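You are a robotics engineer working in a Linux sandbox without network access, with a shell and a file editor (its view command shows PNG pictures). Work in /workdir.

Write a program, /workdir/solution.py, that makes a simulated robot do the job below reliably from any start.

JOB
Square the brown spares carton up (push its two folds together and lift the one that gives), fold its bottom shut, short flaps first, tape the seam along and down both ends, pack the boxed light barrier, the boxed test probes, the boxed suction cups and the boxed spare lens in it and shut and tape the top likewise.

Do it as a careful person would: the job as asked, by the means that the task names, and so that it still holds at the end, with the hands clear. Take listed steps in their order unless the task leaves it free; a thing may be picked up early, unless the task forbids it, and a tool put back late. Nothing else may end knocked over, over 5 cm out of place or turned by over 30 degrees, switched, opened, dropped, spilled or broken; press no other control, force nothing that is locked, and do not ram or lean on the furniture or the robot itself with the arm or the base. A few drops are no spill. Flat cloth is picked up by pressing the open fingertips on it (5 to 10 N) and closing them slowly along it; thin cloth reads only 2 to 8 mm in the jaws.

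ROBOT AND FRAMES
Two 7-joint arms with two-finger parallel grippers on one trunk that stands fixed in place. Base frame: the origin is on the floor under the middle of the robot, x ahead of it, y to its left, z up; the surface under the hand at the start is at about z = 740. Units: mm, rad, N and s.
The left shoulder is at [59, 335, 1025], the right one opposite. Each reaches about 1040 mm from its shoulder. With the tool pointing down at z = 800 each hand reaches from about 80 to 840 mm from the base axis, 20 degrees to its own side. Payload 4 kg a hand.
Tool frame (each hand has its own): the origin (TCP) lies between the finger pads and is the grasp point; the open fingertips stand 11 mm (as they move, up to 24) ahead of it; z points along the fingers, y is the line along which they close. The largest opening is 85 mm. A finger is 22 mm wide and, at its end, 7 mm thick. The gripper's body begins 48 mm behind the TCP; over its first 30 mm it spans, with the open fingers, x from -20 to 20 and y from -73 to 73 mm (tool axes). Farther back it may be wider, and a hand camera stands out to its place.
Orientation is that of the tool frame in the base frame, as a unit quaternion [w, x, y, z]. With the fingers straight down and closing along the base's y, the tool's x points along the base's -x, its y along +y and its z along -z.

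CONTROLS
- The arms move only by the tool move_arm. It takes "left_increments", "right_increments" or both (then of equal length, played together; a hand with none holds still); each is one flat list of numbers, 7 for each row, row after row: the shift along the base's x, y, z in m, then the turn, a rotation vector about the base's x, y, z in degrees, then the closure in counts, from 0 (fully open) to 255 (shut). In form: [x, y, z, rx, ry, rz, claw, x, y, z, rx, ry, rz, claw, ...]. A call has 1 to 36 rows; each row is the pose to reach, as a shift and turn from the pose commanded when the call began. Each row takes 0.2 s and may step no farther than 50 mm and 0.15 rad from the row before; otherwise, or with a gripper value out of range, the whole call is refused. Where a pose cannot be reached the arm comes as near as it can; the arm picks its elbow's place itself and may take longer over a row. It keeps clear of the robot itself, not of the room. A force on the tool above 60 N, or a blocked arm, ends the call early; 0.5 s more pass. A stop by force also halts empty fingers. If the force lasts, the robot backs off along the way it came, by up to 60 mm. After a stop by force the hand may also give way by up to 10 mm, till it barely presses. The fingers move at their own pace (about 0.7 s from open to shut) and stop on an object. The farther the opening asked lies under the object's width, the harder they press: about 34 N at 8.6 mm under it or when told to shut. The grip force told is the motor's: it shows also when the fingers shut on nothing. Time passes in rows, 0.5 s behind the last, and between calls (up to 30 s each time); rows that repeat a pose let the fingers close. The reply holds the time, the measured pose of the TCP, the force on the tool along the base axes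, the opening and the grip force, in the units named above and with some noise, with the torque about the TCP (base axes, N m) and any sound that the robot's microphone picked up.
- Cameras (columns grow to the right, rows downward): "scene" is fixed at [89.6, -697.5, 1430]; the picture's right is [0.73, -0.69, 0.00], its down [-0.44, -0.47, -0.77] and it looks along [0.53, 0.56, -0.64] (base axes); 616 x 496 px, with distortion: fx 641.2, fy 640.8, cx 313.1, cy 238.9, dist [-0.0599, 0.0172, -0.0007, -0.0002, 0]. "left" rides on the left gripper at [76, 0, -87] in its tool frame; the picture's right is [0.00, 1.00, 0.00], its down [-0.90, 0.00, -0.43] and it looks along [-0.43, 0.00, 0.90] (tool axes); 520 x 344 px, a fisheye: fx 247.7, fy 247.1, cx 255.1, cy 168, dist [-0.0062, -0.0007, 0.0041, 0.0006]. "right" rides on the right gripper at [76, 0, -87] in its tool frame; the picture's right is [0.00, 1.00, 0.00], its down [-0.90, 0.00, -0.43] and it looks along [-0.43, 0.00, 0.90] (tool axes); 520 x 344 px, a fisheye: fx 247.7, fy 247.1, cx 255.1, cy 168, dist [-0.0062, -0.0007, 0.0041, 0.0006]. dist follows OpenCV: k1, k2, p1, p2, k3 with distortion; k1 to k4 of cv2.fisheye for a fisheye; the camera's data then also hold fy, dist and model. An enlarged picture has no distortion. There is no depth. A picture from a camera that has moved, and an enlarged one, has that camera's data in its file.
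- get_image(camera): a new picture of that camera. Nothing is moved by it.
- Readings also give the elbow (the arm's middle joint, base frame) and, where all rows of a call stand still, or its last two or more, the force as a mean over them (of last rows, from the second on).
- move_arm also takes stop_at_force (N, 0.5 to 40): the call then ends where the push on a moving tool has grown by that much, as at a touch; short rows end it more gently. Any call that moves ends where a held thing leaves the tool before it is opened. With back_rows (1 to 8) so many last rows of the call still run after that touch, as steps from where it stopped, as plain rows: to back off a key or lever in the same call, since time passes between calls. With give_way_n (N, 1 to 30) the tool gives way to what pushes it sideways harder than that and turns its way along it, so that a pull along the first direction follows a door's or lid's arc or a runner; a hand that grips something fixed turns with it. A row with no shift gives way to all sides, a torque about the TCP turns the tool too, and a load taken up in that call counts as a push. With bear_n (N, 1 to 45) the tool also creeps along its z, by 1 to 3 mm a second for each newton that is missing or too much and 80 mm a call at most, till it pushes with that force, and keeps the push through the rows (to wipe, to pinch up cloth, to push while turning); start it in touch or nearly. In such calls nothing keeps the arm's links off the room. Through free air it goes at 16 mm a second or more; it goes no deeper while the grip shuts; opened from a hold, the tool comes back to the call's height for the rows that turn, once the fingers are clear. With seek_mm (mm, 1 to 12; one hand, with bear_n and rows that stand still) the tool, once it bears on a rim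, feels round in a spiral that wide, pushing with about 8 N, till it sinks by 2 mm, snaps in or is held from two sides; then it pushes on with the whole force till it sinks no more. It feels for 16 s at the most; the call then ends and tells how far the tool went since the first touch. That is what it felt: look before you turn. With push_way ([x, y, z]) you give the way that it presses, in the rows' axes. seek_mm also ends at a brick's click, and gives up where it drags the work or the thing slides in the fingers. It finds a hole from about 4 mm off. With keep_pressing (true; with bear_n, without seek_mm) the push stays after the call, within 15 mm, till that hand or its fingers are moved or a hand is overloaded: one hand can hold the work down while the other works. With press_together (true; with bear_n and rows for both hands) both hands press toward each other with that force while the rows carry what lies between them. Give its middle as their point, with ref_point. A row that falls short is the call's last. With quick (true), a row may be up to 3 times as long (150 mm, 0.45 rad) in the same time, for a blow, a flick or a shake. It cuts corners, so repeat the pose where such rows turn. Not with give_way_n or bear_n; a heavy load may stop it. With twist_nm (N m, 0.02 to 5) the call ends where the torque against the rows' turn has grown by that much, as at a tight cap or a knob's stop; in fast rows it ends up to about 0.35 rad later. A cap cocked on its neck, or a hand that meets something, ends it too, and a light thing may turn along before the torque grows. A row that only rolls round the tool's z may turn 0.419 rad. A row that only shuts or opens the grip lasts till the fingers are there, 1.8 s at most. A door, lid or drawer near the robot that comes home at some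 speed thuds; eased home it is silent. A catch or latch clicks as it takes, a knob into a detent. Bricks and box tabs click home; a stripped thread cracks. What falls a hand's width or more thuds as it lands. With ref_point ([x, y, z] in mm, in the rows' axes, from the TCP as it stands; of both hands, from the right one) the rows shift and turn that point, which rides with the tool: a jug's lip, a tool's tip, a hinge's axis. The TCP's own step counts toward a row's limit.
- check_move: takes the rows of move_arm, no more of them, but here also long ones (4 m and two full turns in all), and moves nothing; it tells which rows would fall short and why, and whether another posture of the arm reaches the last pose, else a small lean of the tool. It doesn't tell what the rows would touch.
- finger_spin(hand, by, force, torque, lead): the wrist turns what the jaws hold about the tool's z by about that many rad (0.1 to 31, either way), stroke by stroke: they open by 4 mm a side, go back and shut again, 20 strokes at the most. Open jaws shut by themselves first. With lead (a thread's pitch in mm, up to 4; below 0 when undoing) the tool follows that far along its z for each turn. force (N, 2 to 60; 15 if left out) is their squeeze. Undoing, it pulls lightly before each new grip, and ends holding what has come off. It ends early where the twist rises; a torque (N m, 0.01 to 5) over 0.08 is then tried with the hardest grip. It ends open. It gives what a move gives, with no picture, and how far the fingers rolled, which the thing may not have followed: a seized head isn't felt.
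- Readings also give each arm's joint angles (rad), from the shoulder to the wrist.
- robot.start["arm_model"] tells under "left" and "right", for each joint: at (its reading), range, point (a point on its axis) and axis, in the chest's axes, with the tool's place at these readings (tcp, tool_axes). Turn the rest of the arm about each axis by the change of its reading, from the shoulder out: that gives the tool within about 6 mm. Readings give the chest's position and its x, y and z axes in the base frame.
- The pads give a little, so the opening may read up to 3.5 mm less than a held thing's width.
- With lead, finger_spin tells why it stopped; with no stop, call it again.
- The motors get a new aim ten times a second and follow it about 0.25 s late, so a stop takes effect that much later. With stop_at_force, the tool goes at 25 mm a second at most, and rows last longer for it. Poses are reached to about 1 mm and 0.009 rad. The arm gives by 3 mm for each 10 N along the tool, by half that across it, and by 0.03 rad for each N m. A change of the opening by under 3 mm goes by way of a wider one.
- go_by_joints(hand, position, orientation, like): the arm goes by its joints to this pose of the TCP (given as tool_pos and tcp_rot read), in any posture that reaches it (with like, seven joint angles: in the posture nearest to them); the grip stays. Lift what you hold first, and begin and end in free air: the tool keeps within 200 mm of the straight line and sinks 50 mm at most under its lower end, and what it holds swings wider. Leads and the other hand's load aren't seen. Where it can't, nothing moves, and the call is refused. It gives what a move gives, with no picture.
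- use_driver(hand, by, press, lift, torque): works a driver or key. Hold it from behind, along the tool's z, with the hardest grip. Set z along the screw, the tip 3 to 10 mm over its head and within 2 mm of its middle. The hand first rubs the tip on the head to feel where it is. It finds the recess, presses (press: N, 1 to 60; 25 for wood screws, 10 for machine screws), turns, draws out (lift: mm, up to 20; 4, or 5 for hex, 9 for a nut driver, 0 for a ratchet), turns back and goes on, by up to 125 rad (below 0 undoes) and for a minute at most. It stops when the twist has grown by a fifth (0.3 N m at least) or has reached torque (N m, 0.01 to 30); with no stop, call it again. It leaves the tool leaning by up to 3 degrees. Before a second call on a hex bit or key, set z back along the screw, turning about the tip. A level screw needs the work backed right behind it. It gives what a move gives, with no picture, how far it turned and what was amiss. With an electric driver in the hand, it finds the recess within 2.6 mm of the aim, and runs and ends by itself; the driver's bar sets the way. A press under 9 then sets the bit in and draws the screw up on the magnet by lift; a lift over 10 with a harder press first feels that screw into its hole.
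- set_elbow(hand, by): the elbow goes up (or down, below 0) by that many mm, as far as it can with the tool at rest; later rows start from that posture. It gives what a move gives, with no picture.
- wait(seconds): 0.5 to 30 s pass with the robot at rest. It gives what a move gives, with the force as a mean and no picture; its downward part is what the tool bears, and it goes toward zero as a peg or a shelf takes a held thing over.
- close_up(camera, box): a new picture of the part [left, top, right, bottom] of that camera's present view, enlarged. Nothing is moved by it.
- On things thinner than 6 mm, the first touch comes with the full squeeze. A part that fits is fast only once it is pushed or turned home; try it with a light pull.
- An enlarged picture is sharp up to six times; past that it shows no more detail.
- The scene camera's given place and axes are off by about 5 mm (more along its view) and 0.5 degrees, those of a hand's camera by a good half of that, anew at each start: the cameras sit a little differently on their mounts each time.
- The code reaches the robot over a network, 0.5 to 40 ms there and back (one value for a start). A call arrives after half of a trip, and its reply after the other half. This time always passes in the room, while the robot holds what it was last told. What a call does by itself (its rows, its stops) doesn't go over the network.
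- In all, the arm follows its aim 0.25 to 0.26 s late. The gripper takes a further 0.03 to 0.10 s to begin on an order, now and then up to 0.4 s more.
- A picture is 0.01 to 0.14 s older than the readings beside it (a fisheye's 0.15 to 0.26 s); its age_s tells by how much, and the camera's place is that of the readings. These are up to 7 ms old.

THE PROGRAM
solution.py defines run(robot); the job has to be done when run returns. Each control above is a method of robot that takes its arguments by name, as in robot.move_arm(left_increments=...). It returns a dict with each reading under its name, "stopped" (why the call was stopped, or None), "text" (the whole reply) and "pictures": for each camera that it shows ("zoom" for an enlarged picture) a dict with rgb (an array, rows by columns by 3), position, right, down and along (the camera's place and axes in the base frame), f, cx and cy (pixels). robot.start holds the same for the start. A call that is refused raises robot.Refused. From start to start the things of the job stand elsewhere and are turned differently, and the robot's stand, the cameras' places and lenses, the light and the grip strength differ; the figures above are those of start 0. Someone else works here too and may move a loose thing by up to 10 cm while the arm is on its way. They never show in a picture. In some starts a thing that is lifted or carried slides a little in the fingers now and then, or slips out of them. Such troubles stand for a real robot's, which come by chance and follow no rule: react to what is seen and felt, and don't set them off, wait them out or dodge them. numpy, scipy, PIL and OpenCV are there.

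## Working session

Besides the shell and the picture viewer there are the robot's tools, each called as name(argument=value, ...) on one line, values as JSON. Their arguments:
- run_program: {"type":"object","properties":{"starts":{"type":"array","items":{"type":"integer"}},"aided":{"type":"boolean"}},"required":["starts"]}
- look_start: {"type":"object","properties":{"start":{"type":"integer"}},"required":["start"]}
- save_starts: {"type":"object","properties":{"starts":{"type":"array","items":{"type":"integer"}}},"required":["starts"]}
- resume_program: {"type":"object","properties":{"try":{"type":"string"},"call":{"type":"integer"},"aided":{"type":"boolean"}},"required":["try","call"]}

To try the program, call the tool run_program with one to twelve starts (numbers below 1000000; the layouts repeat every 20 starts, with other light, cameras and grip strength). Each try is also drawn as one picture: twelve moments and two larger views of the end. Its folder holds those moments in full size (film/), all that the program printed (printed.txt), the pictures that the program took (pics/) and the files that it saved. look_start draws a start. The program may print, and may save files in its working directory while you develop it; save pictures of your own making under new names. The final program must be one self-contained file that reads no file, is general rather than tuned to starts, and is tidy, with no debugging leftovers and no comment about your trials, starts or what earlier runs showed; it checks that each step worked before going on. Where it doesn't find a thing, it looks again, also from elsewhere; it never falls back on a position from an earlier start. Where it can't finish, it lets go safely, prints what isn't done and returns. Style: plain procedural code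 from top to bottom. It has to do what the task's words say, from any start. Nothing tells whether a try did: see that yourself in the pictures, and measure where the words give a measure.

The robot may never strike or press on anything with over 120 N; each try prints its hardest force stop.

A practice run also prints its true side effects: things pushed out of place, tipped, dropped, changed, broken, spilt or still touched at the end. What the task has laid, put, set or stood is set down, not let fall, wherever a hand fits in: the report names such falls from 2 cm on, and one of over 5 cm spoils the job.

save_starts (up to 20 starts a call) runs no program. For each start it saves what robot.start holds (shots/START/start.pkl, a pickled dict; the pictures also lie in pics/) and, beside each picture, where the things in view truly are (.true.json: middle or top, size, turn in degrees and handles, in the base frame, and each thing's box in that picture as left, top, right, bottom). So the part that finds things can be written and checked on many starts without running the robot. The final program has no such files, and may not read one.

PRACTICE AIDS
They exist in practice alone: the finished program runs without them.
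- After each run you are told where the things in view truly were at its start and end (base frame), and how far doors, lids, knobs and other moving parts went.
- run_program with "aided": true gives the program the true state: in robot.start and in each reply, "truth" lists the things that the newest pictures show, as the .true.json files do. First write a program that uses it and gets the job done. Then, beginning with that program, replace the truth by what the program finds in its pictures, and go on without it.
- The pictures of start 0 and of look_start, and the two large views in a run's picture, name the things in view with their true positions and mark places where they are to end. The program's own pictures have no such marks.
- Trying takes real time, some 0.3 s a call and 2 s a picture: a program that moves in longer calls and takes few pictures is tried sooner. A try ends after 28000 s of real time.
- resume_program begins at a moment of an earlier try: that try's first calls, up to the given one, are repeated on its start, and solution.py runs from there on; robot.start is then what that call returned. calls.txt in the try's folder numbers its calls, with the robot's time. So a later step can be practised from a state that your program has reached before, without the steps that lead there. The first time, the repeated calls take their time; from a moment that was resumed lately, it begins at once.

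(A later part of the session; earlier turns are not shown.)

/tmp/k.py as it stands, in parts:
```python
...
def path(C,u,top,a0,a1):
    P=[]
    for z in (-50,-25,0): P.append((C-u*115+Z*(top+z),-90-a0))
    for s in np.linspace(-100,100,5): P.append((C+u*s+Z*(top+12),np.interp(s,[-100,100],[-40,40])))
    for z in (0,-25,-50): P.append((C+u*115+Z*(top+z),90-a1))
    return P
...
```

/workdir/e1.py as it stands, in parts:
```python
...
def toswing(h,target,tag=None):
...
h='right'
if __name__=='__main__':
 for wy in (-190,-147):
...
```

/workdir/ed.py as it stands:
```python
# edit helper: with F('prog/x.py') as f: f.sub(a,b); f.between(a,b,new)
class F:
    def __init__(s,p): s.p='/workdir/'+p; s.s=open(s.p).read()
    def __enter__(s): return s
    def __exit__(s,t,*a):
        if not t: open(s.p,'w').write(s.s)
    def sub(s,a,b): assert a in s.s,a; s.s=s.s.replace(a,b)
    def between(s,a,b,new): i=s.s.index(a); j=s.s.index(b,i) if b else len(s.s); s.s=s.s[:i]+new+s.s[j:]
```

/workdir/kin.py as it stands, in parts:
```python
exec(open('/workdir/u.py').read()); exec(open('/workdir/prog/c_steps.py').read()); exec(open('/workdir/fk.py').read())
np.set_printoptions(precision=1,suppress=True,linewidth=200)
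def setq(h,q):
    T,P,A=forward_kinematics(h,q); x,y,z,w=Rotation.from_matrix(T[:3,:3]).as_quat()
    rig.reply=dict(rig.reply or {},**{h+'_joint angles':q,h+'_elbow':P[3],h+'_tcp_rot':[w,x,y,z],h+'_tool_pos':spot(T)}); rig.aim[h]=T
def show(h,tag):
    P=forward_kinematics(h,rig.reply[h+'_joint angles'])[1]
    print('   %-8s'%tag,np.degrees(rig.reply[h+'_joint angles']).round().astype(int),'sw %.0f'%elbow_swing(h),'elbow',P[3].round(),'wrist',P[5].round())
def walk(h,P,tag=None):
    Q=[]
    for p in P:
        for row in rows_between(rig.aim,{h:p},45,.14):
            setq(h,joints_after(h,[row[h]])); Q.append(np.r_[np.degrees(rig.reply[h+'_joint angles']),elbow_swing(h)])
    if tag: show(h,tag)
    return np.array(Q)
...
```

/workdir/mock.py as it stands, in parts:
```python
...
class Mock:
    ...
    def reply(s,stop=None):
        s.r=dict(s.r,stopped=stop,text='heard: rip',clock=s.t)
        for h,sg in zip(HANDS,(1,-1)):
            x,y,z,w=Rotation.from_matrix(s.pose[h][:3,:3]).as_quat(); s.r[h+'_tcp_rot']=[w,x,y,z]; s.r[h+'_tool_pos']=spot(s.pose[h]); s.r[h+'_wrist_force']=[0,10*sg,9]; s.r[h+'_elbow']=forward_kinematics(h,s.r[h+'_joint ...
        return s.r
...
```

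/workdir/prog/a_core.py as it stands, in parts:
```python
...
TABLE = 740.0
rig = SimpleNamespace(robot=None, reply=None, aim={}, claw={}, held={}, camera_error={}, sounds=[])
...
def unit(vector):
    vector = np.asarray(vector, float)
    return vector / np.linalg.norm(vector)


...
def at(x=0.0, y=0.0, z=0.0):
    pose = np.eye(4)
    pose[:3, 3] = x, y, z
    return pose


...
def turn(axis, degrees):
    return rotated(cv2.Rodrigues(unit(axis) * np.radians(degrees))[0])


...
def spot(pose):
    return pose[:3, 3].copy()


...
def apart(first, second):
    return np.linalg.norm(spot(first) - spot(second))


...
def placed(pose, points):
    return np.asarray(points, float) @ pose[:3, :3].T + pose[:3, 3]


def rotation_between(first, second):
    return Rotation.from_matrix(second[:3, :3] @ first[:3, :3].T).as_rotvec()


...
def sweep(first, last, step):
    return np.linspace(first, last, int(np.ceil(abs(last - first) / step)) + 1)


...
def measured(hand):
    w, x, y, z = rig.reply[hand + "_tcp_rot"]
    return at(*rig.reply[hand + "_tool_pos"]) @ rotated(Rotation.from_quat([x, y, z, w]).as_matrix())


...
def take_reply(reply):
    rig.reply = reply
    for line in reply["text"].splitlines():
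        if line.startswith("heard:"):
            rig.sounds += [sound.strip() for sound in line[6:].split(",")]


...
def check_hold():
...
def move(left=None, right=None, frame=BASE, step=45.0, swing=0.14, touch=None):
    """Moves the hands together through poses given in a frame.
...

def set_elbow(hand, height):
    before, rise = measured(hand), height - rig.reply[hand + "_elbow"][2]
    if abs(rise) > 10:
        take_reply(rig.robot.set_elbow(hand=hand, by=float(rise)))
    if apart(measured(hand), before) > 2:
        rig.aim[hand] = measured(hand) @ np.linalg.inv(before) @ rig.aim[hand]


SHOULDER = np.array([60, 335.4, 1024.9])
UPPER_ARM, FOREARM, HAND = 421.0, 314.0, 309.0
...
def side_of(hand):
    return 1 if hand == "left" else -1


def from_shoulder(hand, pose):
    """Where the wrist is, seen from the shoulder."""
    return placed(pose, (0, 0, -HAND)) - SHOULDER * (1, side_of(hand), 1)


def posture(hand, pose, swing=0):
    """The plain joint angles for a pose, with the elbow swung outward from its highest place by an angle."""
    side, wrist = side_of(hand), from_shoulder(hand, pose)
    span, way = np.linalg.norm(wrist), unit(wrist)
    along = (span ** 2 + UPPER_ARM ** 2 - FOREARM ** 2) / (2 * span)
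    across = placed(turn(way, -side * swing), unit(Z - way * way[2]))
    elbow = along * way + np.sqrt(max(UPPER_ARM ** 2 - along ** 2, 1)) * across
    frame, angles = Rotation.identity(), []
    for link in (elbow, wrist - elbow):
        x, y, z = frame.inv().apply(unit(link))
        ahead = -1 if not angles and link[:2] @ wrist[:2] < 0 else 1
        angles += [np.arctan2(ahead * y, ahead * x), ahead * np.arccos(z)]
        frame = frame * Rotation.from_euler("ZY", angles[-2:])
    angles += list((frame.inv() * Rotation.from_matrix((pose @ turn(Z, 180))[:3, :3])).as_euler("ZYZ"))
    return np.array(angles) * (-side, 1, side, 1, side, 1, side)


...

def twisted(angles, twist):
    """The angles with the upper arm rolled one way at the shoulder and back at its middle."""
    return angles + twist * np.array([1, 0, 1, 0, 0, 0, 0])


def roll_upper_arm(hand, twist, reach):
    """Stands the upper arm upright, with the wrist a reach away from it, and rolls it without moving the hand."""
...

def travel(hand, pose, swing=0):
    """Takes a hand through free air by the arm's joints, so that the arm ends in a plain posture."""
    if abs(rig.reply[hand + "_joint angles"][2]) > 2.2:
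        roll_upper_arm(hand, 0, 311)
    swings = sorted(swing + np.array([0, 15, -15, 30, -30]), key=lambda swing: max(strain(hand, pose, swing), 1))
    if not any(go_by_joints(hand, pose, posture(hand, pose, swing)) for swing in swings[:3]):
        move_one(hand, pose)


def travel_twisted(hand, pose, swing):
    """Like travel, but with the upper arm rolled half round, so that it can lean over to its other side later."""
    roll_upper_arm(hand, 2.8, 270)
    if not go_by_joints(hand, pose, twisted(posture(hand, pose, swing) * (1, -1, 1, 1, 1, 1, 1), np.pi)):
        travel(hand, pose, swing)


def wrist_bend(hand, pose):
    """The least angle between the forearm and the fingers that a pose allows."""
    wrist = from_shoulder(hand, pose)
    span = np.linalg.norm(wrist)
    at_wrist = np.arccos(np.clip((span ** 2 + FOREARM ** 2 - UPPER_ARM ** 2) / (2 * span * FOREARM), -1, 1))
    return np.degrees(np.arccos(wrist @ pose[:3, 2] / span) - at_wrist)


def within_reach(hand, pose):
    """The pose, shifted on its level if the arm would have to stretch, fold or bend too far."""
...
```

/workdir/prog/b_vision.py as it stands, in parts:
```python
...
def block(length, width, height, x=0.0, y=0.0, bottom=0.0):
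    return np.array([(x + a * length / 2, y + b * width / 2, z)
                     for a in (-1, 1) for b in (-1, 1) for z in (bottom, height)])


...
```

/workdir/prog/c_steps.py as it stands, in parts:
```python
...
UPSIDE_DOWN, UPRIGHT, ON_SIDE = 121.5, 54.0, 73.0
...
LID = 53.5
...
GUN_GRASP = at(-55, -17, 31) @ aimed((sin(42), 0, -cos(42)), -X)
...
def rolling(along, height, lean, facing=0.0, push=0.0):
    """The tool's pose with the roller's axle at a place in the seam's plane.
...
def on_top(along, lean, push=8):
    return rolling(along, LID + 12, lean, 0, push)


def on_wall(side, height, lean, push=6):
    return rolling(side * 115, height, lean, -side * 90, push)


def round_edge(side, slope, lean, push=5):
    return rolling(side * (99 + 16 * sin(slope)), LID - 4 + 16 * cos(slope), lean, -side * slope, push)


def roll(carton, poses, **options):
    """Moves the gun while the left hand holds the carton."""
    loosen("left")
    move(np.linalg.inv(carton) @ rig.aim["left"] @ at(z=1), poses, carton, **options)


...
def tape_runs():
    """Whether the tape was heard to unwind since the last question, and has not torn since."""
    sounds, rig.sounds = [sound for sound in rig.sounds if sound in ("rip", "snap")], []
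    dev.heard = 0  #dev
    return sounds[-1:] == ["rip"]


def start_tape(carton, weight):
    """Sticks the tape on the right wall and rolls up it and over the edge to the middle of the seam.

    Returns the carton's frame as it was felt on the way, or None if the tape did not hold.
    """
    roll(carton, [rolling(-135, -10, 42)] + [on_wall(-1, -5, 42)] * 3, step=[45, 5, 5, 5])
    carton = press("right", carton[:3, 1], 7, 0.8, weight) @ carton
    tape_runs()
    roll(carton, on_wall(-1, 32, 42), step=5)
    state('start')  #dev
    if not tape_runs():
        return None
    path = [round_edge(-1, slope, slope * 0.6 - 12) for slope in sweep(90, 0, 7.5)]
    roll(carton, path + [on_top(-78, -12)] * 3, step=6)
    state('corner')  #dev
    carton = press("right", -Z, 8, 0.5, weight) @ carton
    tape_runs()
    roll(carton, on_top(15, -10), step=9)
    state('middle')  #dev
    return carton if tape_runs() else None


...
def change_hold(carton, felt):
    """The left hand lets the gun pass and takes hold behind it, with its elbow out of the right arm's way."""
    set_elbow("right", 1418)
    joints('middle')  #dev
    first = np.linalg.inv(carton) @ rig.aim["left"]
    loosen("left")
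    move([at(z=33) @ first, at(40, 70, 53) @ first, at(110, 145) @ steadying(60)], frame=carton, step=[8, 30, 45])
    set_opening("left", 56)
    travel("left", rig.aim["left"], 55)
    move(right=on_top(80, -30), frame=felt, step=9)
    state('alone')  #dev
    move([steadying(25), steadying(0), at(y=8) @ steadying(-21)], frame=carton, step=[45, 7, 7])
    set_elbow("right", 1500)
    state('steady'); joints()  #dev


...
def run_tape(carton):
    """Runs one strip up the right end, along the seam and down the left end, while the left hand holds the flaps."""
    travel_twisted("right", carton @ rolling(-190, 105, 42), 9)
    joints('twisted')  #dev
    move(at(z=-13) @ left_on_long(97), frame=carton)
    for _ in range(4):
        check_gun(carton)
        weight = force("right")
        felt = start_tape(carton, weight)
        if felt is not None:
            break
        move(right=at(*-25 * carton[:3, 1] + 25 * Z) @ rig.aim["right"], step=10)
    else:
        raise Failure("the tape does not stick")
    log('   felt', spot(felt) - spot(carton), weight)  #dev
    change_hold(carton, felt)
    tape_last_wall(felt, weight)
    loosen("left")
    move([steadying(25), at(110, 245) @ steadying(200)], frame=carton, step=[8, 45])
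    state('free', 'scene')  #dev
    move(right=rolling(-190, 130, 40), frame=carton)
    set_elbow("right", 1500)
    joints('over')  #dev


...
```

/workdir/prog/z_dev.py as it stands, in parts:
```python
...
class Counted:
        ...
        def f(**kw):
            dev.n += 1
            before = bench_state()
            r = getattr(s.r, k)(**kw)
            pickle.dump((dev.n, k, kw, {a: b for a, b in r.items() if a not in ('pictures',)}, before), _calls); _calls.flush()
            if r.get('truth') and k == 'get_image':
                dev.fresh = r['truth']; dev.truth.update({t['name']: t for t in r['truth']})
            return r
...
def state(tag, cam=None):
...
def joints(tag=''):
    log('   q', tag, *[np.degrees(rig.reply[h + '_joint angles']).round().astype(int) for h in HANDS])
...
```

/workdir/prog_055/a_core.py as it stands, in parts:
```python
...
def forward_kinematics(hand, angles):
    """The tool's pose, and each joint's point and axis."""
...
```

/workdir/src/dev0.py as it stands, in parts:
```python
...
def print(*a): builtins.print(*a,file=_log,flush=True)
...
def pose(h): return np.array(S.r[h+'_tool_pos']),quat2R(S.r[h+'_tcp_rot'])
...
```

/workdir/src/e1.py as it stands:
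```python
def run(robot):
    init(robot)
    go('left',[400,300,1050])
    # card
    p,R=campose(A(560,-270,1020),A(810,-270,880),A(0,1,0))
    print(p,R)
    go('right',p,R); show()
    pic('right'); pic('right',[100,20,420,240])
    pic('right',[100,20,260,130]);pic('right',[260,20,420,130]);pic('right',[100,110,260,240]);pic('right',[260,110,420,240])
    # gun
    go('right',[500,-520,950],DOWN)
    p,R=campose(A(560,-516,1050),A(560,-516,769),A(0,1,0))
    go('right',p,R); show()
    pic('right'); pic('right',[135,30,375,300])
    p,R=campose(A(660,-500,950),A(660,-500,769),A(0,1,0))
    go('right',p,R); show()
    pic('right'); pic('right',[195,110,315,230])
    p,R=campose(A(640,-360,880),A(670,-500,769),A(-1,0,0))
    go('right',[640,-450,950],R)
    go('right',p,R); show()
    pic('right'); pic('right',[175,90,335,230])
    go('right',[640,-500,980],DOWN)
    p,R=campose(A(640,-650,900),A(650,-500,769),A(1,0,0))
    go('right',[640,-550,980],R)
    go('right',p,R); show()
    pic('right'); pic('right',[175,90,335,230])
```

```bash
cd /workdir; cat > e2.py <<'E'
src=open('/workdir/e1.py').read(); exec(src[:src.index("if __name__")])
for wy,mid in ((-190,UPRIGHT),(-147,UPRIGHT),(-190,UPSIDE_DOWN)):
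    C=at(450,wy,TABLE+mid)@turn(Z,10)
    for s0,s1,s2,s3 in ((75,60,50,20),):
        print(wy,mid,s0)
        setq(h,posture(h,C@rolling(-190,105,42),s0)); show(h,'start')
        walk(h,[C@rolling(-135,-10,42),C@on_wall(-1,-5,42)],'wall')
        walk(h,[C@on_wall(-1,32,42)]+[C@round_edge(-1,s,s*.6-12) for s in sweep(90,45,7.5)],'45')
        toswing(h,s1,' set')
        walk(h,[C@round_edge(-1,s,s*.6-12) for s in sweep(45,0,7.5)]+[C@on_top(-78,-12)],'corner')
        toswing(h,s2,' set')
        walk(h,[C@on_top(15,-10)],'middle')
        walk(h,[C@on_top(80,-30)],'80')
        toswing(h,s3,' set')
        walk(h,[C@round_edge(1,s,-30-s/4) for s in sweep(0,90,10)]+[C@on_wall(1,-10,-53)],'last')
        walk(h,[C@p for p in [rolling(150, -5, -50), rolling(175, 50, -25), rolling(175, 140, -20)]],'torn')
        walk(h,[C@rolling(-190,130,40)],'over')
E
python3 e2.py
```

```text
-190 54.0 75
   start    [-100   66  -91  102   16   46   12] sw 75 elbow [ -19. -704. 1200.] wrist [ 295. -695. 1188.]
   wall     [-96  72 -79 118  24  24  14] sw 71 elbow [   6. -726. 1157.] wrist [ 292. -629. 1069.]
   45       [-103   35  -98  129   21   14    3] sw 45 elbow [  -5. -558. 1373.] wrist [ 264. -470. 1235.]
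    set     [ -99   45 -104  129   57   23  -34] sw 60 elbow [   2. -619. 1325.] wrist [ 264. -470. 1235.]
   corner   [-125   11 -149  135   74   23  -69] sw 3 elbow [   2. -381. 1439.] wrist [ 226. -255. 1258.]
    set     [ -59   36 -118  134   87   68  -84] sw 49 elbow [ 173. -544. 1369.] wrist [ 226. -255. 1257.]
   middle   [ -42   24 -107  130   82   64  -94] sw 31 elbow [ 175. -450. 1412.] wrist [ 212. -178. 1259.]
   80       [ 29  31 -61 111  78  91 -95] sw 31 elbow [ 251. -234. 1387.] wrist [ 177.   22. 1220.]
    set     [ 38  25 -45 111  73  81 -92] sw 20 elbow [ 200. -229. 1409.] wrist [ 177.   22. 1221.]
   last     [ 60  55 -34  91  79 102 -89] sw 28 elbow [ 237.  -37. 1270.] wrist [ 150.  176. 1056.]
   torn     [ 36  20 -50  96  67  84 -82] sw 20 elbow [ 179. -252. 1421.] wrist [ 173.   47. 1325.]
   over     [ 77 -58  93 102   3  47  24] sw 65 elbow [  -7. -676. 1256.] wrist [ 304. -698. 1211.]
-147 54.0 75
   start    [-100   65  -94  109   19   40    6] sw 75 elbow [ -15. -702. 1207.] wrist [ 295. -651. 1188.]
   wall     [-93  70 -78 124  28  15   7] sw 68 elbow [  29. -722. 1175.] wrist [ 292. -586. 1069.]
   45       [-100   30 -100  132   21    9   -5] sw 38 elbow [  11. -526. 1394.] wrist [ 264. -427. 1235.]
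    set     [ -92   45 -108  132   74   26  -57] sw 60 elbow [  35. -622. 1327.] wrist [ 264. -427. 1235.]
   corner   [ -92    9 -129  132   77   34  -80] sw 6 elbow [  42. -389. 1441.] wrist [ 226. -212. 1257.]
    set     [ -43   37 -113  132   87   77  -90] sw 50 elbow [ 231. -507. 1366.] wrist [ 226. -212. 1257.]
   middle   [-22  29 -99 126  83  75 -99] sw 38 elbow [ 238. -416. 1396.] wrist [ 212. -135. 1259.]
   80       [ 33  38 -64 103  81  99 -94] sw 38 elbow [ 281. -198. 1358.] wrist [ 177.   65. 1220.]
    set     [ 46  28 -40 104  73  83 -90] sw 20 elbow [ 203. -194. 1397.] wrist [ 177.   65. 1221.]
   last     [ 64  57 -30  82  79 102 -83] sw 26 elbow [ 218.  -15. 1255.] wrist [ 150.  219. 1056.]
   torn     [ 45  25 -44  88  68  87 -82] sw 21 elbow [ 187. -213. 1409.] wrist [ 173.   90. 1325.]
   over     [ 77 -56  91 108   3  41  20] sw 64 elbow [  -6. -669. 1265.] wrist [ 304. -655. 1211.]
-190 121.5 75
   start    [-101   61  -96   96   12   52    9] sw 75 elbow [ -19. -685. 1236.] wrist [ 295. -693. 1255.]
   wall     [-98  66 -87 116  18  30  11] sw 71 elbow [  -6. -707. 1200.] wrist [ 292. -629. 1137.]
   45       [-110   34 -110  120   16   28    2] sw 48 elbow [ -33. -544. 1375.] wrist [ 264. -470. 1302.]
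    set     [-104   42 -114  120   37   32  -19] sw 59 elbow [ -22. -594. 1342.] wrist [ 264. -470. 1302.]
   corner   [-129   17 -156  125   51   34  -44] sw 6 elbow [ -27. -410. 1429.] wrist [ 226. -255. 1325.]
    set     [ -66   36 -129  124   77   73  -71] sw 50 elbow [ 145. -556. 1370.] wrist [ 226. -255. 1325.]
   middle   [ -55   23 -122  120   72   67  -79] sw 30 elbow [ 140. -471. 1414.] wrist [ 212. -178. 1327.]
   80       [ -62  -25 -111  104   36   50  -51] sw -31 elbow [ -39. -175. 1404.] wrist [ 177.   22. 1288.]
    set     [-157  -20 -240  107   71   86  -81] sw 19 elbow [ 181. -263. 1423.] wrist [ 177.   22. 1288.]
   last     [-128  -50 -225   92   83  109  -82] sw 33 elbow [ 247.  -68. 1297.] wrist [ 150.  176. 1124.]
   torn     [-157  -19 -245   88   68   91  -73] sw 21 elbow [ 173. -266. 1425.] wrist [ 173.   47. 1392.]
   over     [-96  38 -67  92 -27  60  43] sw 40 elbow [  24. -581. 1361.] wrist [ 304. -698. 1279.]
```

```bash
cd /workdir; cat > e2.py <<'E'
src=open('/workdir/e1.py').read(); exec(src[:src.index("if __name__")])
for wy,mid in ((-190,UPRIGHT),(-147,UPRIGHT),(-190,UPSIDE_DOWN),(-147,UPSIDE_DOWN)):
    C=at(450,wy,TABLE+mid)@turn(Z,10)
    for s0,s1,s2,s3,s4,s5 in ((80,80,60,50,20,45),):
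        print(wy,mid,s0)
        setq(h,posture(h,C@rolling(-190,105,42),s0)); show(h,'start')
        walk(h,[C@rolling(-135,-10,42),C@on_wall(-1,-5,42)],'wall')
        walk(h,[C@on_wall(-1,32,42)]+[C@round_edge(-1,s,s*.6-12) for s in sweep(90,30,7.5)],'30')
        toswing(h,s1,' set')
        walk(h,[C@round_edge(-1,s,s*.6-12) for s in sweep(30,0,7.5)]+[C@on_top(-78,-12)],'corner')
        toswing(h,s2,' set')
        walk(h,[C@on_top(15,-10)],'middle')
        toswing(h,s3,' set')
        walk(h,[C@on_top(80,-30)],'80')
        toswing(h,s4,' set')
        walk(h,[C@round_edge(1,s,-30-s/4) for s in sweep(0,90,10)]+[C@on_wall(1,-10,-53)],'last')
        walk(h,[C@p for p in [rolling(150, -5, -50), rolling(175, 50, -25), rolling(175, 140, -20)]],'torn')
        toswing(h,s5,' set')
        walk(h,[C@rolling(-190,130,40)],'over')
E
python3 e2.py | sed -E 's/ +/ /g'
```

```text
-190 54.0 80
 start [-100 69 -95 102 22 47 6] sw 80 elbow [ -19. -714. 1178.] wrist [ 294. -695. 1188.]
 wall [-97 75 -82 118 32 25 6] sw 74 elbow [ 3. -731. 1140.] wrist [ 292. -629. 1069.]
 30 [-109 25 -108 132 28 11 -9] sw 32 elbow [ -8. -487. 1410.] wrist [ 253. -407. 1253.]
 set [ -83 55 -121 132 83 53 -64] sw 79 elbow [ 85. -673. 1268.] wrist [ 253. -407. 1254.]
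 corner [ -68 28 -118 134 85 56 -82] sw 37 elbow [ 118. -515. 1399.] wrist [ 226. -255. 1257.]
 set [ -52 42 -120 134 88 78 -85] sw 59 elbow [ 219. -558. 1341.] wrist [ 226. -255. 1257.]
 middle [ -35 32 -109 130 84 75 -96] sw 43 elbow [ 231. -465. 1385.] wrist [ 212. -178. 1259.]
 set [ -31 36 -111 130 85 82 -97] sw 50 elbow [ 261. -469. 1368.] wrist [ 212. -178. 1259.]
 80 [ 25 36 -69 111 81 98 -96] sw 38 elbow [ 283. -234. 1368.] wrist [ 177. 22. 1220.]
 set [ 38 25 -45 111 74 82 -92] sw 20 elbow [ 202. -229. 1408.] wrist [ 177. 22. 1221.]
 last [ 60 55 -35 91 80 102 -89] sw 29 elbow [ 238. -38. 1269.] wrist [ 150. 176. 1056.]
 torn [ 36 21 -51 95 67 84 -83] sw 20 elbow [ 180. -252. 1421.] wrist [ 173. 47. 1325.]
 set [ 24 35 -81 95 81 103 -88] sw 44 elbow [ 279. -245. 1374.] wrist [ 173. 47. 1325.]
 over [ -75 102 -148 99 75 92 -35] sw 147 elbow [ 150. -732. 940.] wrist [ 304. -698. 1212.]
-147 54.0 80
 start [-99 69 -97 109 26 41 0] sw 80 elbow [ -15. -712. 1184.] wrist [ 294. -652. 1188.]
 wall [-93 72 -80 124 37 17 -1] sw 71 elbow [ 26. -727. 1161.] wrist [ 292. -586. 1069.]
 30 [-110 19 -114 133 30 8 -18] sw 22 elbow [ 3. -448. 1425.] wrist [ 253. -364. 1253.]
 set [ -72 55 -123 133 87 62 -76] sw 80 elbow [ 150. -661. 1269.] wrist [ 253. -364. 1254.]
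 corner [ -50 29 -111 132 85 65 -89] sw 38 elbow [ 175. -489. 1397.] wrist [ 226. -212. 1257.]
 set [ -38 42 -116 132 88 86 -91] sw 59 elbow [ 272. -512. 1339.] wrist [ 226. -212. 1257.]
 middle [ -19 36 -103 126 85 84 -100] sw 48 elbow [ 283. -420. 1370.] wrist [ 212. -135. 1259.]
 set [ -18 37 -104 126 86 87 -101] sw 50 elbow [ 293. -420. 1364.] wrist [ 212. -135. 1259.]
 80 [ 31 42 -70 103 84 104 -95] sw 44 elbow [ 302. -197. 1342.] wrist [ 177. 65. 1220.]
 set [ 45 29 -40 104 73 84 -90] sw 20 elbow [ 203. -195. 1397.] wrist [ 177. 65. 1221.]
 last [ 64 57 -30 82 79 102 -83] sw 27 elbow [ 219. -15. 1255.] wrist [ 150. 219. 1056.]
 torn [ 45 25 -44 88 68 87 -82] sw 22 elbow [ 187. -213. 1408.] wrist [ 173. 90. 1325.]
 set [ 32 37 -75 88 83 105 -87] sw 45 elbow [ 277. -204. 1363.] wrist [ 173. 90. 1325.]
 over [ -77 100 -143 106 74 85 -40] sw 140 elbow [ 140. -738. 956.] wrist [ 304. -655. 1212.]
-190 121.5 80
 start [-100 64 -100 96 17 53 4] sw 80 elbow [ -18. -697. 1216.] wrist [ 294. -694. 1255.]
 wall [-98 69 -89 116 25 31 4] sw 75 elbow [ -7. -715. 1182.] wrist [ 292. -629. 1137.]
 30 [-116 28 -122 122 25 27 -9] sw 37 elbow [ -39. -496. 1399.] wrist [ 253. -407. 1321.]
 set [ -86 52 -129 122 70 58 -53] sw 80 elbow [ 66. -658. 1289.] wrist [ 253. -407. 1321.]
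 corner [ -80 28 -131 124 72 59 -65] sw 35 elbow [ 77. -522. 1399.] wrist [ 226. -255. 1325.]
 set [ -58 41 -130 124 80 82 -73] sw 60 elbow [ 192. -567. 1347.] wrist [ 226. -255. 1325.]
 middle [ -45 29 -121 120 76 77 -82] sw 41 elbow [ 192. -484. 1394.] wrist [ 212. -178. 1327.]
 set [ -38 35 -121 120 79 86 -85] sw 50 elbow [ 236. -488. 1373.] wrist [ 212. -178. 1327.]
 80 [ 23 28 -70 104 76 97 -84] sw 32 elbow [ 240. -265. 1400.] wrist [ 177. 22. 1288.]
 set [ 31 21 -54 104 70 87 -81] sw 21 elbow [ 187. -263. 1420.] wrist [ 177. 22. 1288.]
 last [ 56 50 -42 89 80 108 -82] sw 32 elbow [ 243. -68. 1299.] wrist [ 150. 176. 1124.]
 torn [ 32 20 -58 86 67 92 -73] sw 23 elbow [ 180. -266. 1423.] wrist [ 173. 47. 1392.]
 set [ 23 32 -84 85 81 108 -78] sw 45 elbow [ 264. -254. 1385.] wrist [ 173. 47. 1392.]
 over [ -68 96 -159 93 77 102 -40] sw 157 elbow [ 202. -724. 983.] wrist [ 304. -698. 1279.]
-147 121.5 80
 start [-100 63 -103 103 20 47 -2] sw 80 elbow [ -17. -694. 1222.] wrist [ 293. -651. 1255.]
 wall [-96 66 -89 122 29 24 -3] sw 73 elbow [ 10. -709. 1200.] wrist [ 292. -586. 1137.]
 30 [-117 24 -128 123 27 25 -17] sw 29 elbow [ -29. -471. 1412.] wrist [ 253. -364. 1321.]
 set [ -76 52 -131 123 75 65 -65] sw 80 elbow [ 125. -650. 1291.] wrist [ 253. -364. 1321.]
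 corner [ -63 27 -124 122 74 66 -73] sw 35 elbow [ 129. -501. 1404.] wrist [ 226. -212. 1325.]
 set [ -43 41 -125 122 81 90 -80] sw 60 elbow [ 247. -525. 1348.] wrist [ 226. -212. 1325.]
 middle [ -27 32 -112 116 79 85 -88] sw 45 elbow [ 245. -442. 1386.] wrist [ 212. -135. 1327.]
 set [ -25 34 -113 116 80 89 -89] sw 49 elbow [ 265. -441. 1375.] wrist [ 212. -135. 1327.]
 80 [ 29 35 -71 97 80 104 -84] sw 40 elbow [ 272. -223. 1373.] wrist [ 177. 65. 1288.]
 set [ 42 24 -45 97 70 88 -80] sw 20 elbow [ 189. -224. 1411.] wrist [ 177. 65. 1288.]
 last [ 62 52 -35 80 79 106 -76] sw 28 elbow [ 219. -41. 1286.] wrist [ 150. 219. 1124.]
 torn [ 44 23 -48 78 68 93 -72] sw 23 elbow [ 183. -224. 1413.] wrist [ 173. 90. 1392.]
 set [ 33 34 -75 78 82 108 -76] sw 44 elbow [ 256. -213. 1378.] wrist [ 173. 90. 1392.]
 over [ -71 94 -152 99 74 92 -44] sw 148 elbow [ 181. -733. 1000.] wrist [ 304. -655. 1279.]
```

```bash
cd /workdir; cat > e3.py <<'E'
src=open('/workdir/e1.py').read(); exec(src[:src.index("if __name__")])
for wy,mid in ((-190,UPRIGHT),(-147,UPSIDE_DOWN)):
    C=at(450,wy,TABLE+mid)@turn(Z,10)
    for s5,s6 in ((22,None),(30,None),(25,35),(35,35),(35,25)):
        print(wy,mid,s5,s6)
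        setq(h,posture(h,C@rolling(175,140,-20),s5))
        if s6:
            walk(h,[C@rolling(0,135,10)],'mid'); toswing(h,s6,' set')
        walk(h,[C@rolling(-190,130,40)],'over')
E
python3 e3.py | sed -E 's/ +/ /g'; cat mock.py
```

```text
-190 54.0 22 None
 over [ 77 -56 95 102 0 47 26] sw 62 elbow [ -5. -670. 1264.] wrist [ 304. -698. 1211.]
-190 54.0 30 None
 over [ -84 95 -133 99 65 78 -29] sw 129 elbow [ 86. -749. 991.] wrist [ 304. -698. 1212.]
-190 54.0 25 35
 mid [ 30 -18 21 127 -7 22 4] sw 11 elbow [ -50. -399. 1425.] wrist [ 239. -332. 1321.]
 set [ 68 -28 41 127 44 30 -47] sw 35 elbow [ -5. -514. 1398.] wrist [ 239. -332. 1321.]
 over [ 81 -77 71 102 39 56 -9] sw 96 elbow [ 5. -735. 1123.] wrist [ 304. -698. 1212.]
-190 54.0 35 35
 mid [ -63 54 -135 125 79 75 -79] sw 86 elbow [ 196. -640. 1275.] wrist [ 240. -332. 1321.]
 set [-104 29 -131 125 48 31 -48] sw 36 elbow [ -2. -518. 1396.] wrist [ 240. -332. 1321.]
 over [ -95 79 -109 99 42 57 -10] sw 98 elbow [ 8. -738. 1114.] wrist [ 304. -698. 1212.]
-190 54.0 35 25
 mid [ -63 54 -135 125 79 75 -79] sw 86 elbow [ 196. -640. 1275.] wrist [ 240. -332. 1321.]
 set [-116 24 -135 125 31 25 -31] sw 26 elbow [ -27. -472. 1412.] wrist [ 240. -332. 1321.]
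 over [ -98 71 -101 98 29 52 0] sw 86 elbow [ -6. -721. 1166.] wrist [ 304. -698. 1212.]
-147 121.5 22 None
 over [ 75 -41 96 102 -18 51 33] sw 49 elbow [ 2. -598. 1344.] wrist [ 304. -655. 1279.]
-147 121.5 30 None
 over [ 78 -32 110 102 -34 57 47] sw 34 elbow [ 29. -546. 1385.] wrist [ 304. -655. 1279.]
-147 121.5 25 35
 mid [ 15 -18 2 115 -7 35 -4] sw 0 elbow [ -63. -368. 1426.] wrist [ 239. -289. 1388.]
 set [ 77 -27 35 115 43 45 -52] sw 34 elbow [ 22. -516. 1400.] wrist [ 240. -289. 1388.]
 over [ 84 -73 62 101 40 58 -20] sw 99 elbow [ 24. -728. 1156.] wrist [ 304. -655. 1279.]
-147 121.5 35 35
 mid [ -61 45 -137 114 72 76 -75] sw 73 elbow [ 188. -593. 1328.] wrist [ 240. -289. 1388.]
 set [ -95 28 -137 114 47 46 -53] sw 35 elbow [ 26. -519. 1400.] wrist [ 240. -289. 1388.]
 over [ -92 74 -118 99 43 60 -22] sw 102 elbow [ 29. -732. 1147.] wrist [ 304. -655. 1279.]
-147 121.5 35 25
 mid [ -61 45 -137 114 72 76 -75] sw 73 elbow [ 188. -593. 1328.] wrist [ 240. -289. 1388.]
 set [-107 24 -141 114 37 40 -43] sw 26 elbow [ -5. -485. 1411.] wrist [ 240. -289. 1388.]
 over [ -95 68 -111 99 33 55 -13] sw 92 elbow [ 9. -715. 1187.] wrist [ 304. -655. 1279.]
# kinematic smoke test: no physics, things are where the truth files say
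import os,sys,json,glob,pickle,numpy as np
os.makedirs('/tmp/mock',exist_ok=True); os.chdir('/tmp/mock')
exec(open('/workdir/solution.py').read()); exec(open('/workdir/fk.py').read())
def caller():
    import inspect
    return [f.function for f in inspect.stack() if f.function not in('<genexpr>','caller','go_by_joints','move_arm','f','send_rows','move','travel','fly','move_one','go_to_look','locate','roll','grip','press','release')][0]
class Mock:
    class Refused(Exception): pass
    def __init__(s,st):
        s.start=pickle.load(open(f'/workdir/shots/{st}/start.pkl','rb')); s.start['text']=''; s.r=dict(s.start); s.pose={}; s.t=0; s.warn=set()
        rig.reply=s.start
        for h in HANDS: s.pose[h]=measured(h)
    def reply(s,stop=None):
        s.r=dict(s.r,stopped=stop,text='heard: rip',clock=s.t)
        for h,sg in zip(HANDS,(1,-1)):
            x,y,z,w=Rotation.from_matrix(s.pose[h][:3,:3]).as_quat(); s.r[h+'_tcp_rot']=[w,x,y,z]; s.r[h+'_tool_pos']=spot(s.pose[h]); s.r[h+'_wrist_force']=[0,10*sg,9]; s.r[h+'_elbow']=forward_kinematics(h,s.r[h+'_joint angles'])[1][3]
        return s.r
    def move_arm(s,stop_at_force=None,**k):
        import inspect
        for h in HANDS:
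            if h+'_increments' not in k: continue
            rows=np.reshape(k[h+'_increments'],(-1,7)); assert len(rows)<=36; last=s.pose[h]; P=[]
            for r in rows:
                p=at(*(spot(s.pose[h])+r[:3]*1000))@rotated(Rotation.from_rotvec(np.radians(r[3:6])).as_matrix()@s.pose[h][:3,:3]); P.append(p)
                rv=rotation_between(last,p); assert apart(last,p)<=50.01 and (np.linalg.norm(rv)<=.1501 or abs(rv@p[:3,2])>.999*np.linalg.norm(rv) and np.linalg.norm(rv)<.419),(apart(last,p),rv)
                d=np.linalg.norm(from_shoulder(h,p)); last=p
                if wrist_bend(h,p)>111: s.warn.add((h,'J6',[f.function for f in inspect.stack() if f.function not in('move_arm','f','send_rows','move','travel','fly','move_one','go_to_look','locate')][0]))
                if not 250<d<730: s.warn.add((h,'far' if d>500 else 'near',[f.function for f in inspect.stack() if f.function not in('move_arm','f','send_rows','move','travel','fly','move_one')][0]))
            a0=rig.aim[h]; keep=rig.reply; q=np.array(s.r[h+'_joint angles']); fn=[f.function for f in inspect.stack() if f.function not in('move_arm','f','send_rows','move','travel','fly','move_one','go_to_look','locate','roll','grip','press')][0]
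            for p in P:
                rig.reply={h+'_joint angles':q}; q=joints_after(h,[p]); rig.aim[h]=p; d=np.degrees(q)
                for j in (0,2,4,6):
                    if abs(d[j])>170: s.warn.add((h,'J%d'%(j+1),fn))
                if abs(d[1])>110: s.warn.add((h,'J2',fn))
                if abs(d[5])>115 or d[5]<-5: s.warn.add((h,'J6' if d[5]>0 else 'J6-',fn))
            rig.aim[h]=a0; rig.reply=keep
            if os.environ.get('V') and h in os.environ['V']: print(fn,h[0],np.degrees(q).round().astype(int))
            s.r[h+'_joint angles']=q; s.pose[h]=last; s.r[h+'_grip_width']=22 if h=='right' and rows[-1,6]==255 else 85-rows[-1,6]/3+9*(fn=='take_box')
        s.t+=.2*len(rows)+.5
        return s.reply('stopped in row %d: the force changed by as much as was asked'%len(rows) if stop_at_force and len(rows)<36 and rows[-1,2]<0 and fn not in('take_box','grip_gun') else None)
    def wait(s,seconds): s.t+=seconds; return s.reply()
    def set_elbow(s,hand,by):
        s.t+=2; q=np.array(s.r[hand+'_joint angles'])
        for _ in range(160*(by>0)):
            T,P,A=forward_kinematics(hand,q); J=np.r_[np.cross(A,spot(T)-P).T/300,A.T]; n=np.linalg.svd(J)[2][-1]; g=np.cross(A[:3],P[3]-P[:3])[:,2]@n[:3]
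            way=unit(P[5]-P[1]); up=unit(Z-way*way[2]); e=P[3]-P[1]
            if abs(np.degrees(np.arctan2(e@np.cross(up,way),e@up)))<4 or P[3][2]>s.r[hand+'_elbow'][2]+by: break
            q+=n*np.clip(g/300,-.03,.03)+np.linalg.pinv(J)@np.r_[(spot(s.pose[hand])-spot(T))/300,rotation_between(T,s.pose[hand])]
        s.r[hand+'_joint angles']=q; return s.reply()
    def go_by_joints(s,hand,position,orientation,like):
        fn=caller(); q0=np.array(s.r[hand+'_joint angles']); a=at(*position)@rotated(Rotation.from_quat([*orientation[1:],orientation[0]]).as_matrix())
        s.r[hand+'_joint angles']=np.array(like,float); rig.reply=s.r; keep=rig.aim[hand]; rig.aim[hand]=forward_kinematics(hand,like)[0]; q1=joints_after(hand,[a]); rig.aim[hand]=keep
        T=[forward_kinematics(hand,q0+(q1-q0)*u)[0] for u in np.linspace(0,1,15)]; low=[placed(t,np.r_[HAND_OUTLINE,[(0,50,20),(0,-50,20)]])[:,2].min() for t in T]
        A,B=spot(T[0]),spot(T[-1]); dev_=max(np.linalg.norm(spot(t)-A-(B-A)*np.clip((spot(t)-A)@(B-A)/max((B-A)@(B-A),1e-6),0,1)) for t in T); sink=min(A[2],B[2])-min(spot(t)[2] for t in T)
        if sink>42 or dev_>120: s.warn.add((hand,'path sink %d low %d dev %d'%(sink,min(low),dev_),fn))
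        if (np.abs(q1)>JOINT_LIMITS+.05).any(): s.warn.add((hand,'limit %s'%np.degrees(q1).round().astype(int),fn))
        if os.environ.get('V') and hand in os.environ['V']: print(fn,hand[0],'JOINTS',np.degrees(q1).round().astype(int),'dq %.0f sink %.0f dev %.0f'%(np.degrees(np.abs(q1-q0).max()),sink,dev_))
        s.t+=.7+np.degrees(np.abs(q1-q0).max())/20; s.r[hand+'_joint angles']=q1; s.pose[hand]=a; return s.reply()
    def get_image(s,camera): return s.start
_snap={}
def snapshot(hand):
    if hand not in _snap: _snap[hand]=view_of(hand,rig.robot.start['pictures'][hand])
    return _snap[hand]
def refit(view,thing): return True
def check_hold(): pass
def share_of(*a): return 1.0
def press(*a): return BASE
def tape_runs(): return True
def tape_contrast(*a): return np.ones(3)*.2
def dev_ends(m): pass
def calibrate(h,t):
    for camera, gaze in ((-Y, -Z), (Y, -Z), (Y, (0, -0.6, -1))): locate(h, t, lambda pose: eye(spot(pose) + 40*Z, 240, camera, gaze))
def seek(views,thing):
    n={'tape gun':'red tape gun','carton':'brown spares carton'}.get(thing.name,thing.name)
    t=T.get(n) or {'tape gun':dict(centre=[439,T.get('brown spares carton',{'centre':[0,-250]})['centre'][1]-350],yaw=10),'carton':dict(centre=[521,-283],yaw=-153)}[thing.name]
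    thing.pose=at(*t['centre'][:2],TABLE)@turn(Z,t['yaw']+90*('carton' in n or 'lens' in n))@at(0,-70*('carton' in n),0)
_pp=plan_places
def plan_places():
    bench.free=filled([block(500,1200,0,spot(bench.gun.pose)[0]-15,-150)]); _pp()
for st in map(int,sys.argv[1:]):
    T={}
    for f in glob.glob(f'/workdir/shots/{st}/pics/*.true.json'):
        for t in json.load(open(f))['things']: T[t['name']]=t
    m=Mock(st); dev.n=0; run(m); print(st,'t%.0f #%d'%(m.t,dev.n),'; '.join(' '.join((w[0][0],)+w[1:]) for w in sorted(m.warn) if w[1]!='J6-'))
```

```bash
cd /workdir; cat > e4.py <<'E'
src=open('/workdir/e1.py').read(); exec(src[:src.index("if __name__")])
GP=np.vstack([block(112,112,58,35,10),block(80,80,58,115,-25),block(140,26,42,-85,-17)])
def hop(q0,q1,C):
    T=[forward_kinematics(h,q0+(q1-q0)*u)[0] for u in np.linspace(0,1,25)]
    A,B=spot(T[0]),spot(T[-1]); dev_=max(np.linalg.norm(spot(t)-A-(B-A)*np.clip((spot(t)-A)@(B-A)/max((B-A)@(B-A),1e-6),0,1)) for t in T); sink=min(A[2],B[2])-min(spot(t)[2] for t in T)
    P=np.vstack([placed(t@np.linalg.inv(GUN_GRASP),GP) for t in T]); L=placed(np.linalg.inv(C),P)
    over=L[(abs(L[:,0])<100)&(abs(L[:,1])<125)]
    return 'dq %.0f dev %.0f sink %.0f  over carton %.0f  low beyond 590: %.0f  max x %.0f'%(np.degrees(abs(q1-q0).max()),dev_,sink,over[:,2].min()-LID if len(over) else 999,np.r_[P[P[:,0]>590][:,2],9999].min(),P[:,0].max())
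for wy,mid,gun in ((-190,UPRIGHT,(539,-520)),(-147,UPSIDE_DOWN,(430,-416)),(-190,UPSIDE_DOWN,(450,-616))):
    C=at(450,wy,TABLE+mid)@turn(Z,10); G=at(*gun,TABLE)@turn(Z,10)@GUN_GRASP
    print(wy,mid)
    for name,W in (('a',[rolling(175,1090-TABLE-mid,-10)]),('b',[rolling(175,140,-20),rolling(0,170,5)]),('c',[rolling(175,140,-20),rolling(0,170,5),rolling(-190,130,40)]),('d',[rolling(175,1120-TABLE-mid,-20),rolling(-190,1090-TABLE-mid,30)])):
        Q=[posture(h,C@W[0],20)]+[posture(h,C@w,0) for w in W[1:]]+[posture(h,within_reach(h,at(z=250)@G))]
        for a,b in zip(Q,Q[1:]): print('  ',name,np.degrees(a).round().astype(int),hop(a,b,C))
E
python3 e4.py | sed -E 's/ +/ /g'
```

```text
-190 54.0
 a [ 5 12 -80 77 60 90 -63] dq 116 dev 124 sink 0 over carton 44 low beyond 590: 948 max x 714
 b [ 35 20 -53 96 67 85 -83] dq 80 dev 68 sink 52 over carton 20 low beyond 590: 9999 max x 502
 b [ 12 -18 0 119 -3 30 -2] dq 81 dev 31 sink 0 over carton 60 low beyond 590: 945 max x 707
 c [ 35 20 -53 96 67 85 -83] dq 80 dev 68 sink 52 over carton 20 low beyond 590: 9999 max x 502
 c [ 12 -18 0 119 -3 30 -2] dq 79 dev 62 sink 15 over carton 2 low beyond 590: 9999 max x 564
 c [-56 26 0 101 -62 76 77] dq 160 dev 11 sink 0 over carton 999 low beyond 590: 959 max x 707
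 d [ 41 17 -49 63 65 102 -54] dq 120 dev 129 sink 95 over carton 130 low beyond 590: 9999 max x 571
 d [-53 10 0 83 -55 86 53] dq 136 dev 26 sink 0 over carton 999 low beyond 590: 989 max x 715
-147 121.5
 a [ 29 15 -59 71 61 92 -64] dq 117 dev 81 sink 3 over carton -29 low beyond 590: 970 max x 601
 b [ 46 22 -45 79 66 92 -71] dq 55 dev 30 sink 17 over carton 51 low beyond 590: 9999 max x 501
 b [ 25 -17 0 106 11 43 -22] dq 76 dev 28 sink 0 over carton 8 low beyond 590: 988 max x 599
 c [ 46 22 -45 79 66 92 -71] dq 55 dev 30 sink 17 over carton 51 low beyond 590: 9999 max x 501
 c [ 25 -17 0 106 11 43 -22] dq 89 dev 79 sink 31 over carton 2 low beyond 590: 9999 max x 561
 c [-53 17 0 101 -61 78 67] dq 148 dev 5 sink 0 over carton 90 low beyond 590: 989 max x 616
 d [ 54 22 -38 54 67 103 -52] dq 122 dev 122 sink 92 over carton 60 low beyond 590: 9999 max x 569
 d [-49 6 0 88 -55 82 51] dq 131 dev 18 sink 0 over carton 159 low beyond 590: 989 max x 624
-190 121.5
 a [ 5 12 -80 77 60 90 -63] dq 111 dev 113 sink 1 over carton -20 low beyond 590: 946 max x 639
 b [ 33 18 -56 86 65 91 -73] dq 69 dev 57 sink 44 over carton 26 low beyond 590: 9999 max x 502
 b [ 12 -19 0 108 -2 43 -3] dq 81 dev 56 sink 0 over carton 23 low beyond 590: 971 max x 638
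 c [ 33 18 -56 86 65 91 -73] dq 69 dev 57 sink 44 over carton 26 low beyond 590: 9999 max x 502
 c [ 12 -19 0 108 -2 43 -3] dq 70 dev 61 sink 13 over carton -6 low beyond 590: 9999 max x 568
 c [-56 22 0 94 -60 82 67] dq 139 dev 11 sink 0 over carton 999 low beyond 590: 989 max x 632
 d [ 41 17 -49 63 65 102 -54] dq 120 dev 129 sink 95 over carton 62 low beyond 590: 9999 max x 571
 d [-53 10 0 83 -55 86 53] dq 125 dev 27 sink 0 over carton 999 low beyond 590: 989 max x 638
```

```bash
cd /workdir; cp -r prog prog_061; cat > p1.py <<'E'
from ed import F
with F('prog/a_core.py') as f:
    f.between('def set_elbow(hand, height):','SHOULDER = ','')
    f.between('def posture(hand, pose, swing=0):','    frame, angles = Rotation.identity(), []','''def elbow_place(hand, pose, swing):
    """Where the elbow is, seen from the shoulder, when it is swung outward from its highest place by an angle."""
    wrist = from_shoulder(hand, pose)
    span, way = np.linalg.norm(wrist), unit(wrist)
    along = (span ** 2 + UPPER_ARM ** 2 - FOREARM ** 2) / (2 * span)
    across = placed(turn(way, -side_of(hand) * swing), unit(Z - way * way[2]))
    return along * way + np.sqrt(max(UPPER_ARM ** 2 - along ** 2, 1)) * across


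def swing_elbow(hand, swing):
    """Raises or lowers the elbow to a swing with the hand at rest; an elbow that points inward is only raised."""
    for _ in range(3):
        before, elbow = measured(hand), rig.reply[hand + "_elbow"] - SHOULDER * (1, side_of(hand), 1)
        outward = elbow @ (elbow_place(hand, before, 90) - elbow_place(hand, before, -90)) > 0
        rise = (elbow_place(hand, before, swing * outward) - elbow)[2]
        if abs(rise) < 12:
            break
        take_reply(rig.robot.set_elbow(hand=hand, by=float(np.clip(rise, -400, 400))))
        if apart(measured(hand), before) > 2:
            rig.aim[hand] = measured(hand) @ np.linalg.inv(before) @ rig.aim[hand]
        check_hold()
        joints('elbow %d by %d moved %.1f' % (swing, rise, apart(measured(hand), before)))  #dev


def posture(hand, pose, swing=0):
    """The plain joint angles for a pose and a swing of the elbow."""
    side, wrist, elbow = side_of(hand), from_shoulder(hand, pose), elbow_place(hand, pose, swing)
''')
    f.between('def twisted(angles, twist):','def travel(hand, pose','')
    f.sub('''    if abs(rig.reply[hand + "_joint angles"][2]) > 2.2:
        roll_upper_arm(hand, 0, 311)
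''','')
    f.between('def travel_twisted(','def wrist_bend','')
with F('prog/c_steps.py') as f:
    f.sub('''    roll(carton, [rolling(-135, -10, 42)] + [on_wall''','''    swing_elbow("right", 95)
    roll(carton, [rolling(-135, -10, 42)] + [on_wall''')
    f.sub('''    roll(carton, path + [on_top(-78, -12)] * 3, step=6)
''','''    roll(carton, path[:9], step=6)
    swing_elbow("right", 80)
    roll(carton, path[9:] + [on_top(-78, -12)] * 3, step=6)
''')
    f.sub('''    tape_runs()
    roll(carton, on_top(15, -10), step=9)
''','''    swing_elbow("right", 60)
    tape_runs()
    roll(carton, on_top(15, -10), step=9)
''')
    f.sub('''    set_elbow("right", 1418)
    joints('middle')  #dev
''','''    joints('middle')  #dev
''')
    f.sub('''    move(right=on_top(80, -30), frame=felt, step=9)
''','''    swing_elbow("right", 42)
    move(right=on_top(80, -30), frame=felt, step=9)
''')
    f.sub('''    set_elbow("right", 1500)
    state('steady')''','''    swing_elbow("right", 15)
    state('steady')''')
    f.sub('''    travel_twisted("right", carton @ rolling(-190, 105, 42), 9)
    joints('twisted')  #dev
''','''    travel("right", carton @ rolling(-190, 105, 42), 30)
''')
    f.sub('''    move(right=rolling(-190, 130, 40), frame=carton)
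    set_elbow("right", 1500)
    joints('over')  #dev
''','''    for pose in (rolling(0, 135, 10), rolling(-190, 130, 40)):
        swing_elbow("right", 42)
        move(right=pose, frame=carton)
        joints('over')  #dev
    swing_elbow("right", 15)
''')
E
cat ed.py; python3 p1.py
python3 - <<'E'
import re
s=open('/workdir/mock.py').read()
a=s.index("        for _ in range(160*(by>0)):"); b=s.index("        s.r[hand+'_joint angles']=q; return s.reply()")
s=s[:a]+'''        assert abs(by)<=400; goal=s.r[hand+'_elbow'][2]+by
        for _ in range(160):
            T,P,A=forward_kinematics(hand,q); J=np.r_[np.cross(A,spot(T)-P).T/300,A.T]; n=np.linalg.svd(J)[2][-1]; g=np.cross(A[:3],P[3]-P[:3])[:,2]@n[:3]*np.sign(by)
            way=unit(P[5]-P[1]); up=unit(Z-way*way[2]); e=P[3]-P[1]
            if by>0 and abs(np.degrees(np.arctan2(e@np.cross(up,way),e@up)))<8 or (P[3][2]-goal)*by>0: break
            q+=n*np.clip(g/300,-.03,.03)+np.linalg.pinv(J)@np.r_[(spot(s.pose[hand])-spot(T))/300,rotation_between(T,s.pose[hand])]
        if os.environ.get('V') and hand in os.environ['V']: print('elbow',round(by),np.degrees(q).round().astype(int))
'''+s[b:]
open('/workdir/mock.py','w').write(s)
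E
./mk.sh a_core.py b_vision.py c_steps.py z_dev.py; V=right python3 mock.py 0 | sed -n '/lift_gun/,/set_gun_down/p' | sed -E 's/ +/ /g' | head -64 | cut -c1-90
```

```text
# edit helper: with F('prog/x.py') as f: f.sub(a,b); f.between(a,b,new)
class F:
    def __init__(s,p): s.p='/workdir/'+p; s.s=open(s.p).read()
    def __enter__(s): return s
    def __exit__(s,t,*a):
        if not t: open(s.p,'w').write(s.s)
    def sub(s,a,b): assert a in s.s,a; s.s=s.s.replace(a,b)
    def between(s,a,b,new): i=s.s.index(a); j=s.s.index(b,i) if b else len(s.s); s.s=s.s[:i]+new+s.s[j:]
lift_gun r [-64 5 -1 123 -53 55 -70]
run_tape r JOINTS [-90 36 -53 94 -37 62 53] dq 123 sink 6 dev 34
check_gun r [-90 36 -53 94 -37 62 53]
elbow -221 [ -96 74 -109 94 34 59 -8]
start_tape r [-97 78 -98 116 44 38 -14]
start_tape r [ -97 75 -102 113 41 41 -15]
start_tape r [-106 35 -122 122 46 34 -30]
elbow -79 [ -87 51 -129 122 69 57 -53]
start_tape r [ -81 27 -131 124 71 57 -65]
elbow -51 [ -58 40 -130 124 79 81 -73]
start_tape r [ -46 29 -121 120 76 76 -82]
change_hold r [ 23 27 -68 104 75 95 -84]
elbow 23 [ 37 18 -44 104 68 83 -79]
tape_last_wall r [ 59 44 -36 87 77 106 -75]
tape_last_wall r [ 59 44 -36 87 77 106 -75]
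tape_last_wall r [ 59 46 -36 88 77 105 -78]
tape_last_wall r [ 59 47 -35 89 77 104 -80]
tape_last_wall r [ 59 48 -35 89 77 104 -81]
tape_last_wall r [ 38 17 -48 86 63 88 -71]
elbow -39 [ 24 31 -83 85 80 107 -78]
run_tape r [ -52 57 -145 114 78 94 -75]
elbow 132 [-105 30 -137 114 40 43 -40]
run_tape r [ -95 72 -113 92 36 62 -11]
elbow 248 [-75 25 -26 93 -51 74 61]
set_gun_down r JOINTS [-62 5 0 123 -53 55 -70] dq 131 sink 0 dev 13
lift_gun r [-64 5 -1 123 -53 55 -70]
run_tape r JOINTS [-87 40 -48 100 -39 56 62] dq 132 sink 31 dev 33
check_gun r [-87 40 -48 100 -39 56 62]
elbow -243 [ -96 80 -105 99 40 54 -6]
start_tape r [-97 84 -91 118 53 34 -13]
start_tape r [-97 81 -95 117 49 36 -14]
start_tape r [-103 31 -110 132 57 18 -38]
elbow -118 [ -83 55 -121 132 83 53 -64]
start_tape r [ -68 28 -118 134 85 56 -82]
elbow -57 [ -52 43 -120 134 88 79 -85]
start_tape r [ -34 32 -109 130 84 76 -96]
change_hold r [ 25 36 -69 111 81 98 -96]
elbow 45 [ 44 23 -36 111 71 77 -91]
tape_last_wall r [ 63 48 -29 90 75 100 -83]
tape_last_wall r [ 63 48 -29 90 75 100 -83]
tape_last_wall r [ 63 51 -29 91 76 99 -85]
tape_last_wall r [ 63 52 -28 91 76 98 -87]
tape_last_wall r [ 63 53 -28 92 76 98 -88]
tape_last_wall r [ 42 18 -41 96 64 80 -81]
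elbow -48 [ 24 34 -80 95 80 103 -88]
run_tape r [ -56 59 -139 125 81 86 -81]
elbow 146 [-100 30 -130 125 53 33 -52]
run_tape r [ -95 80 -112 99 45 59 -13]
elbow 293 [-73 29 -23 99 -53 68 71]
set_gun_down r JOINTS [-62 5 0 123 -53 55 -70] dq 141 sink 0 dev 9
```

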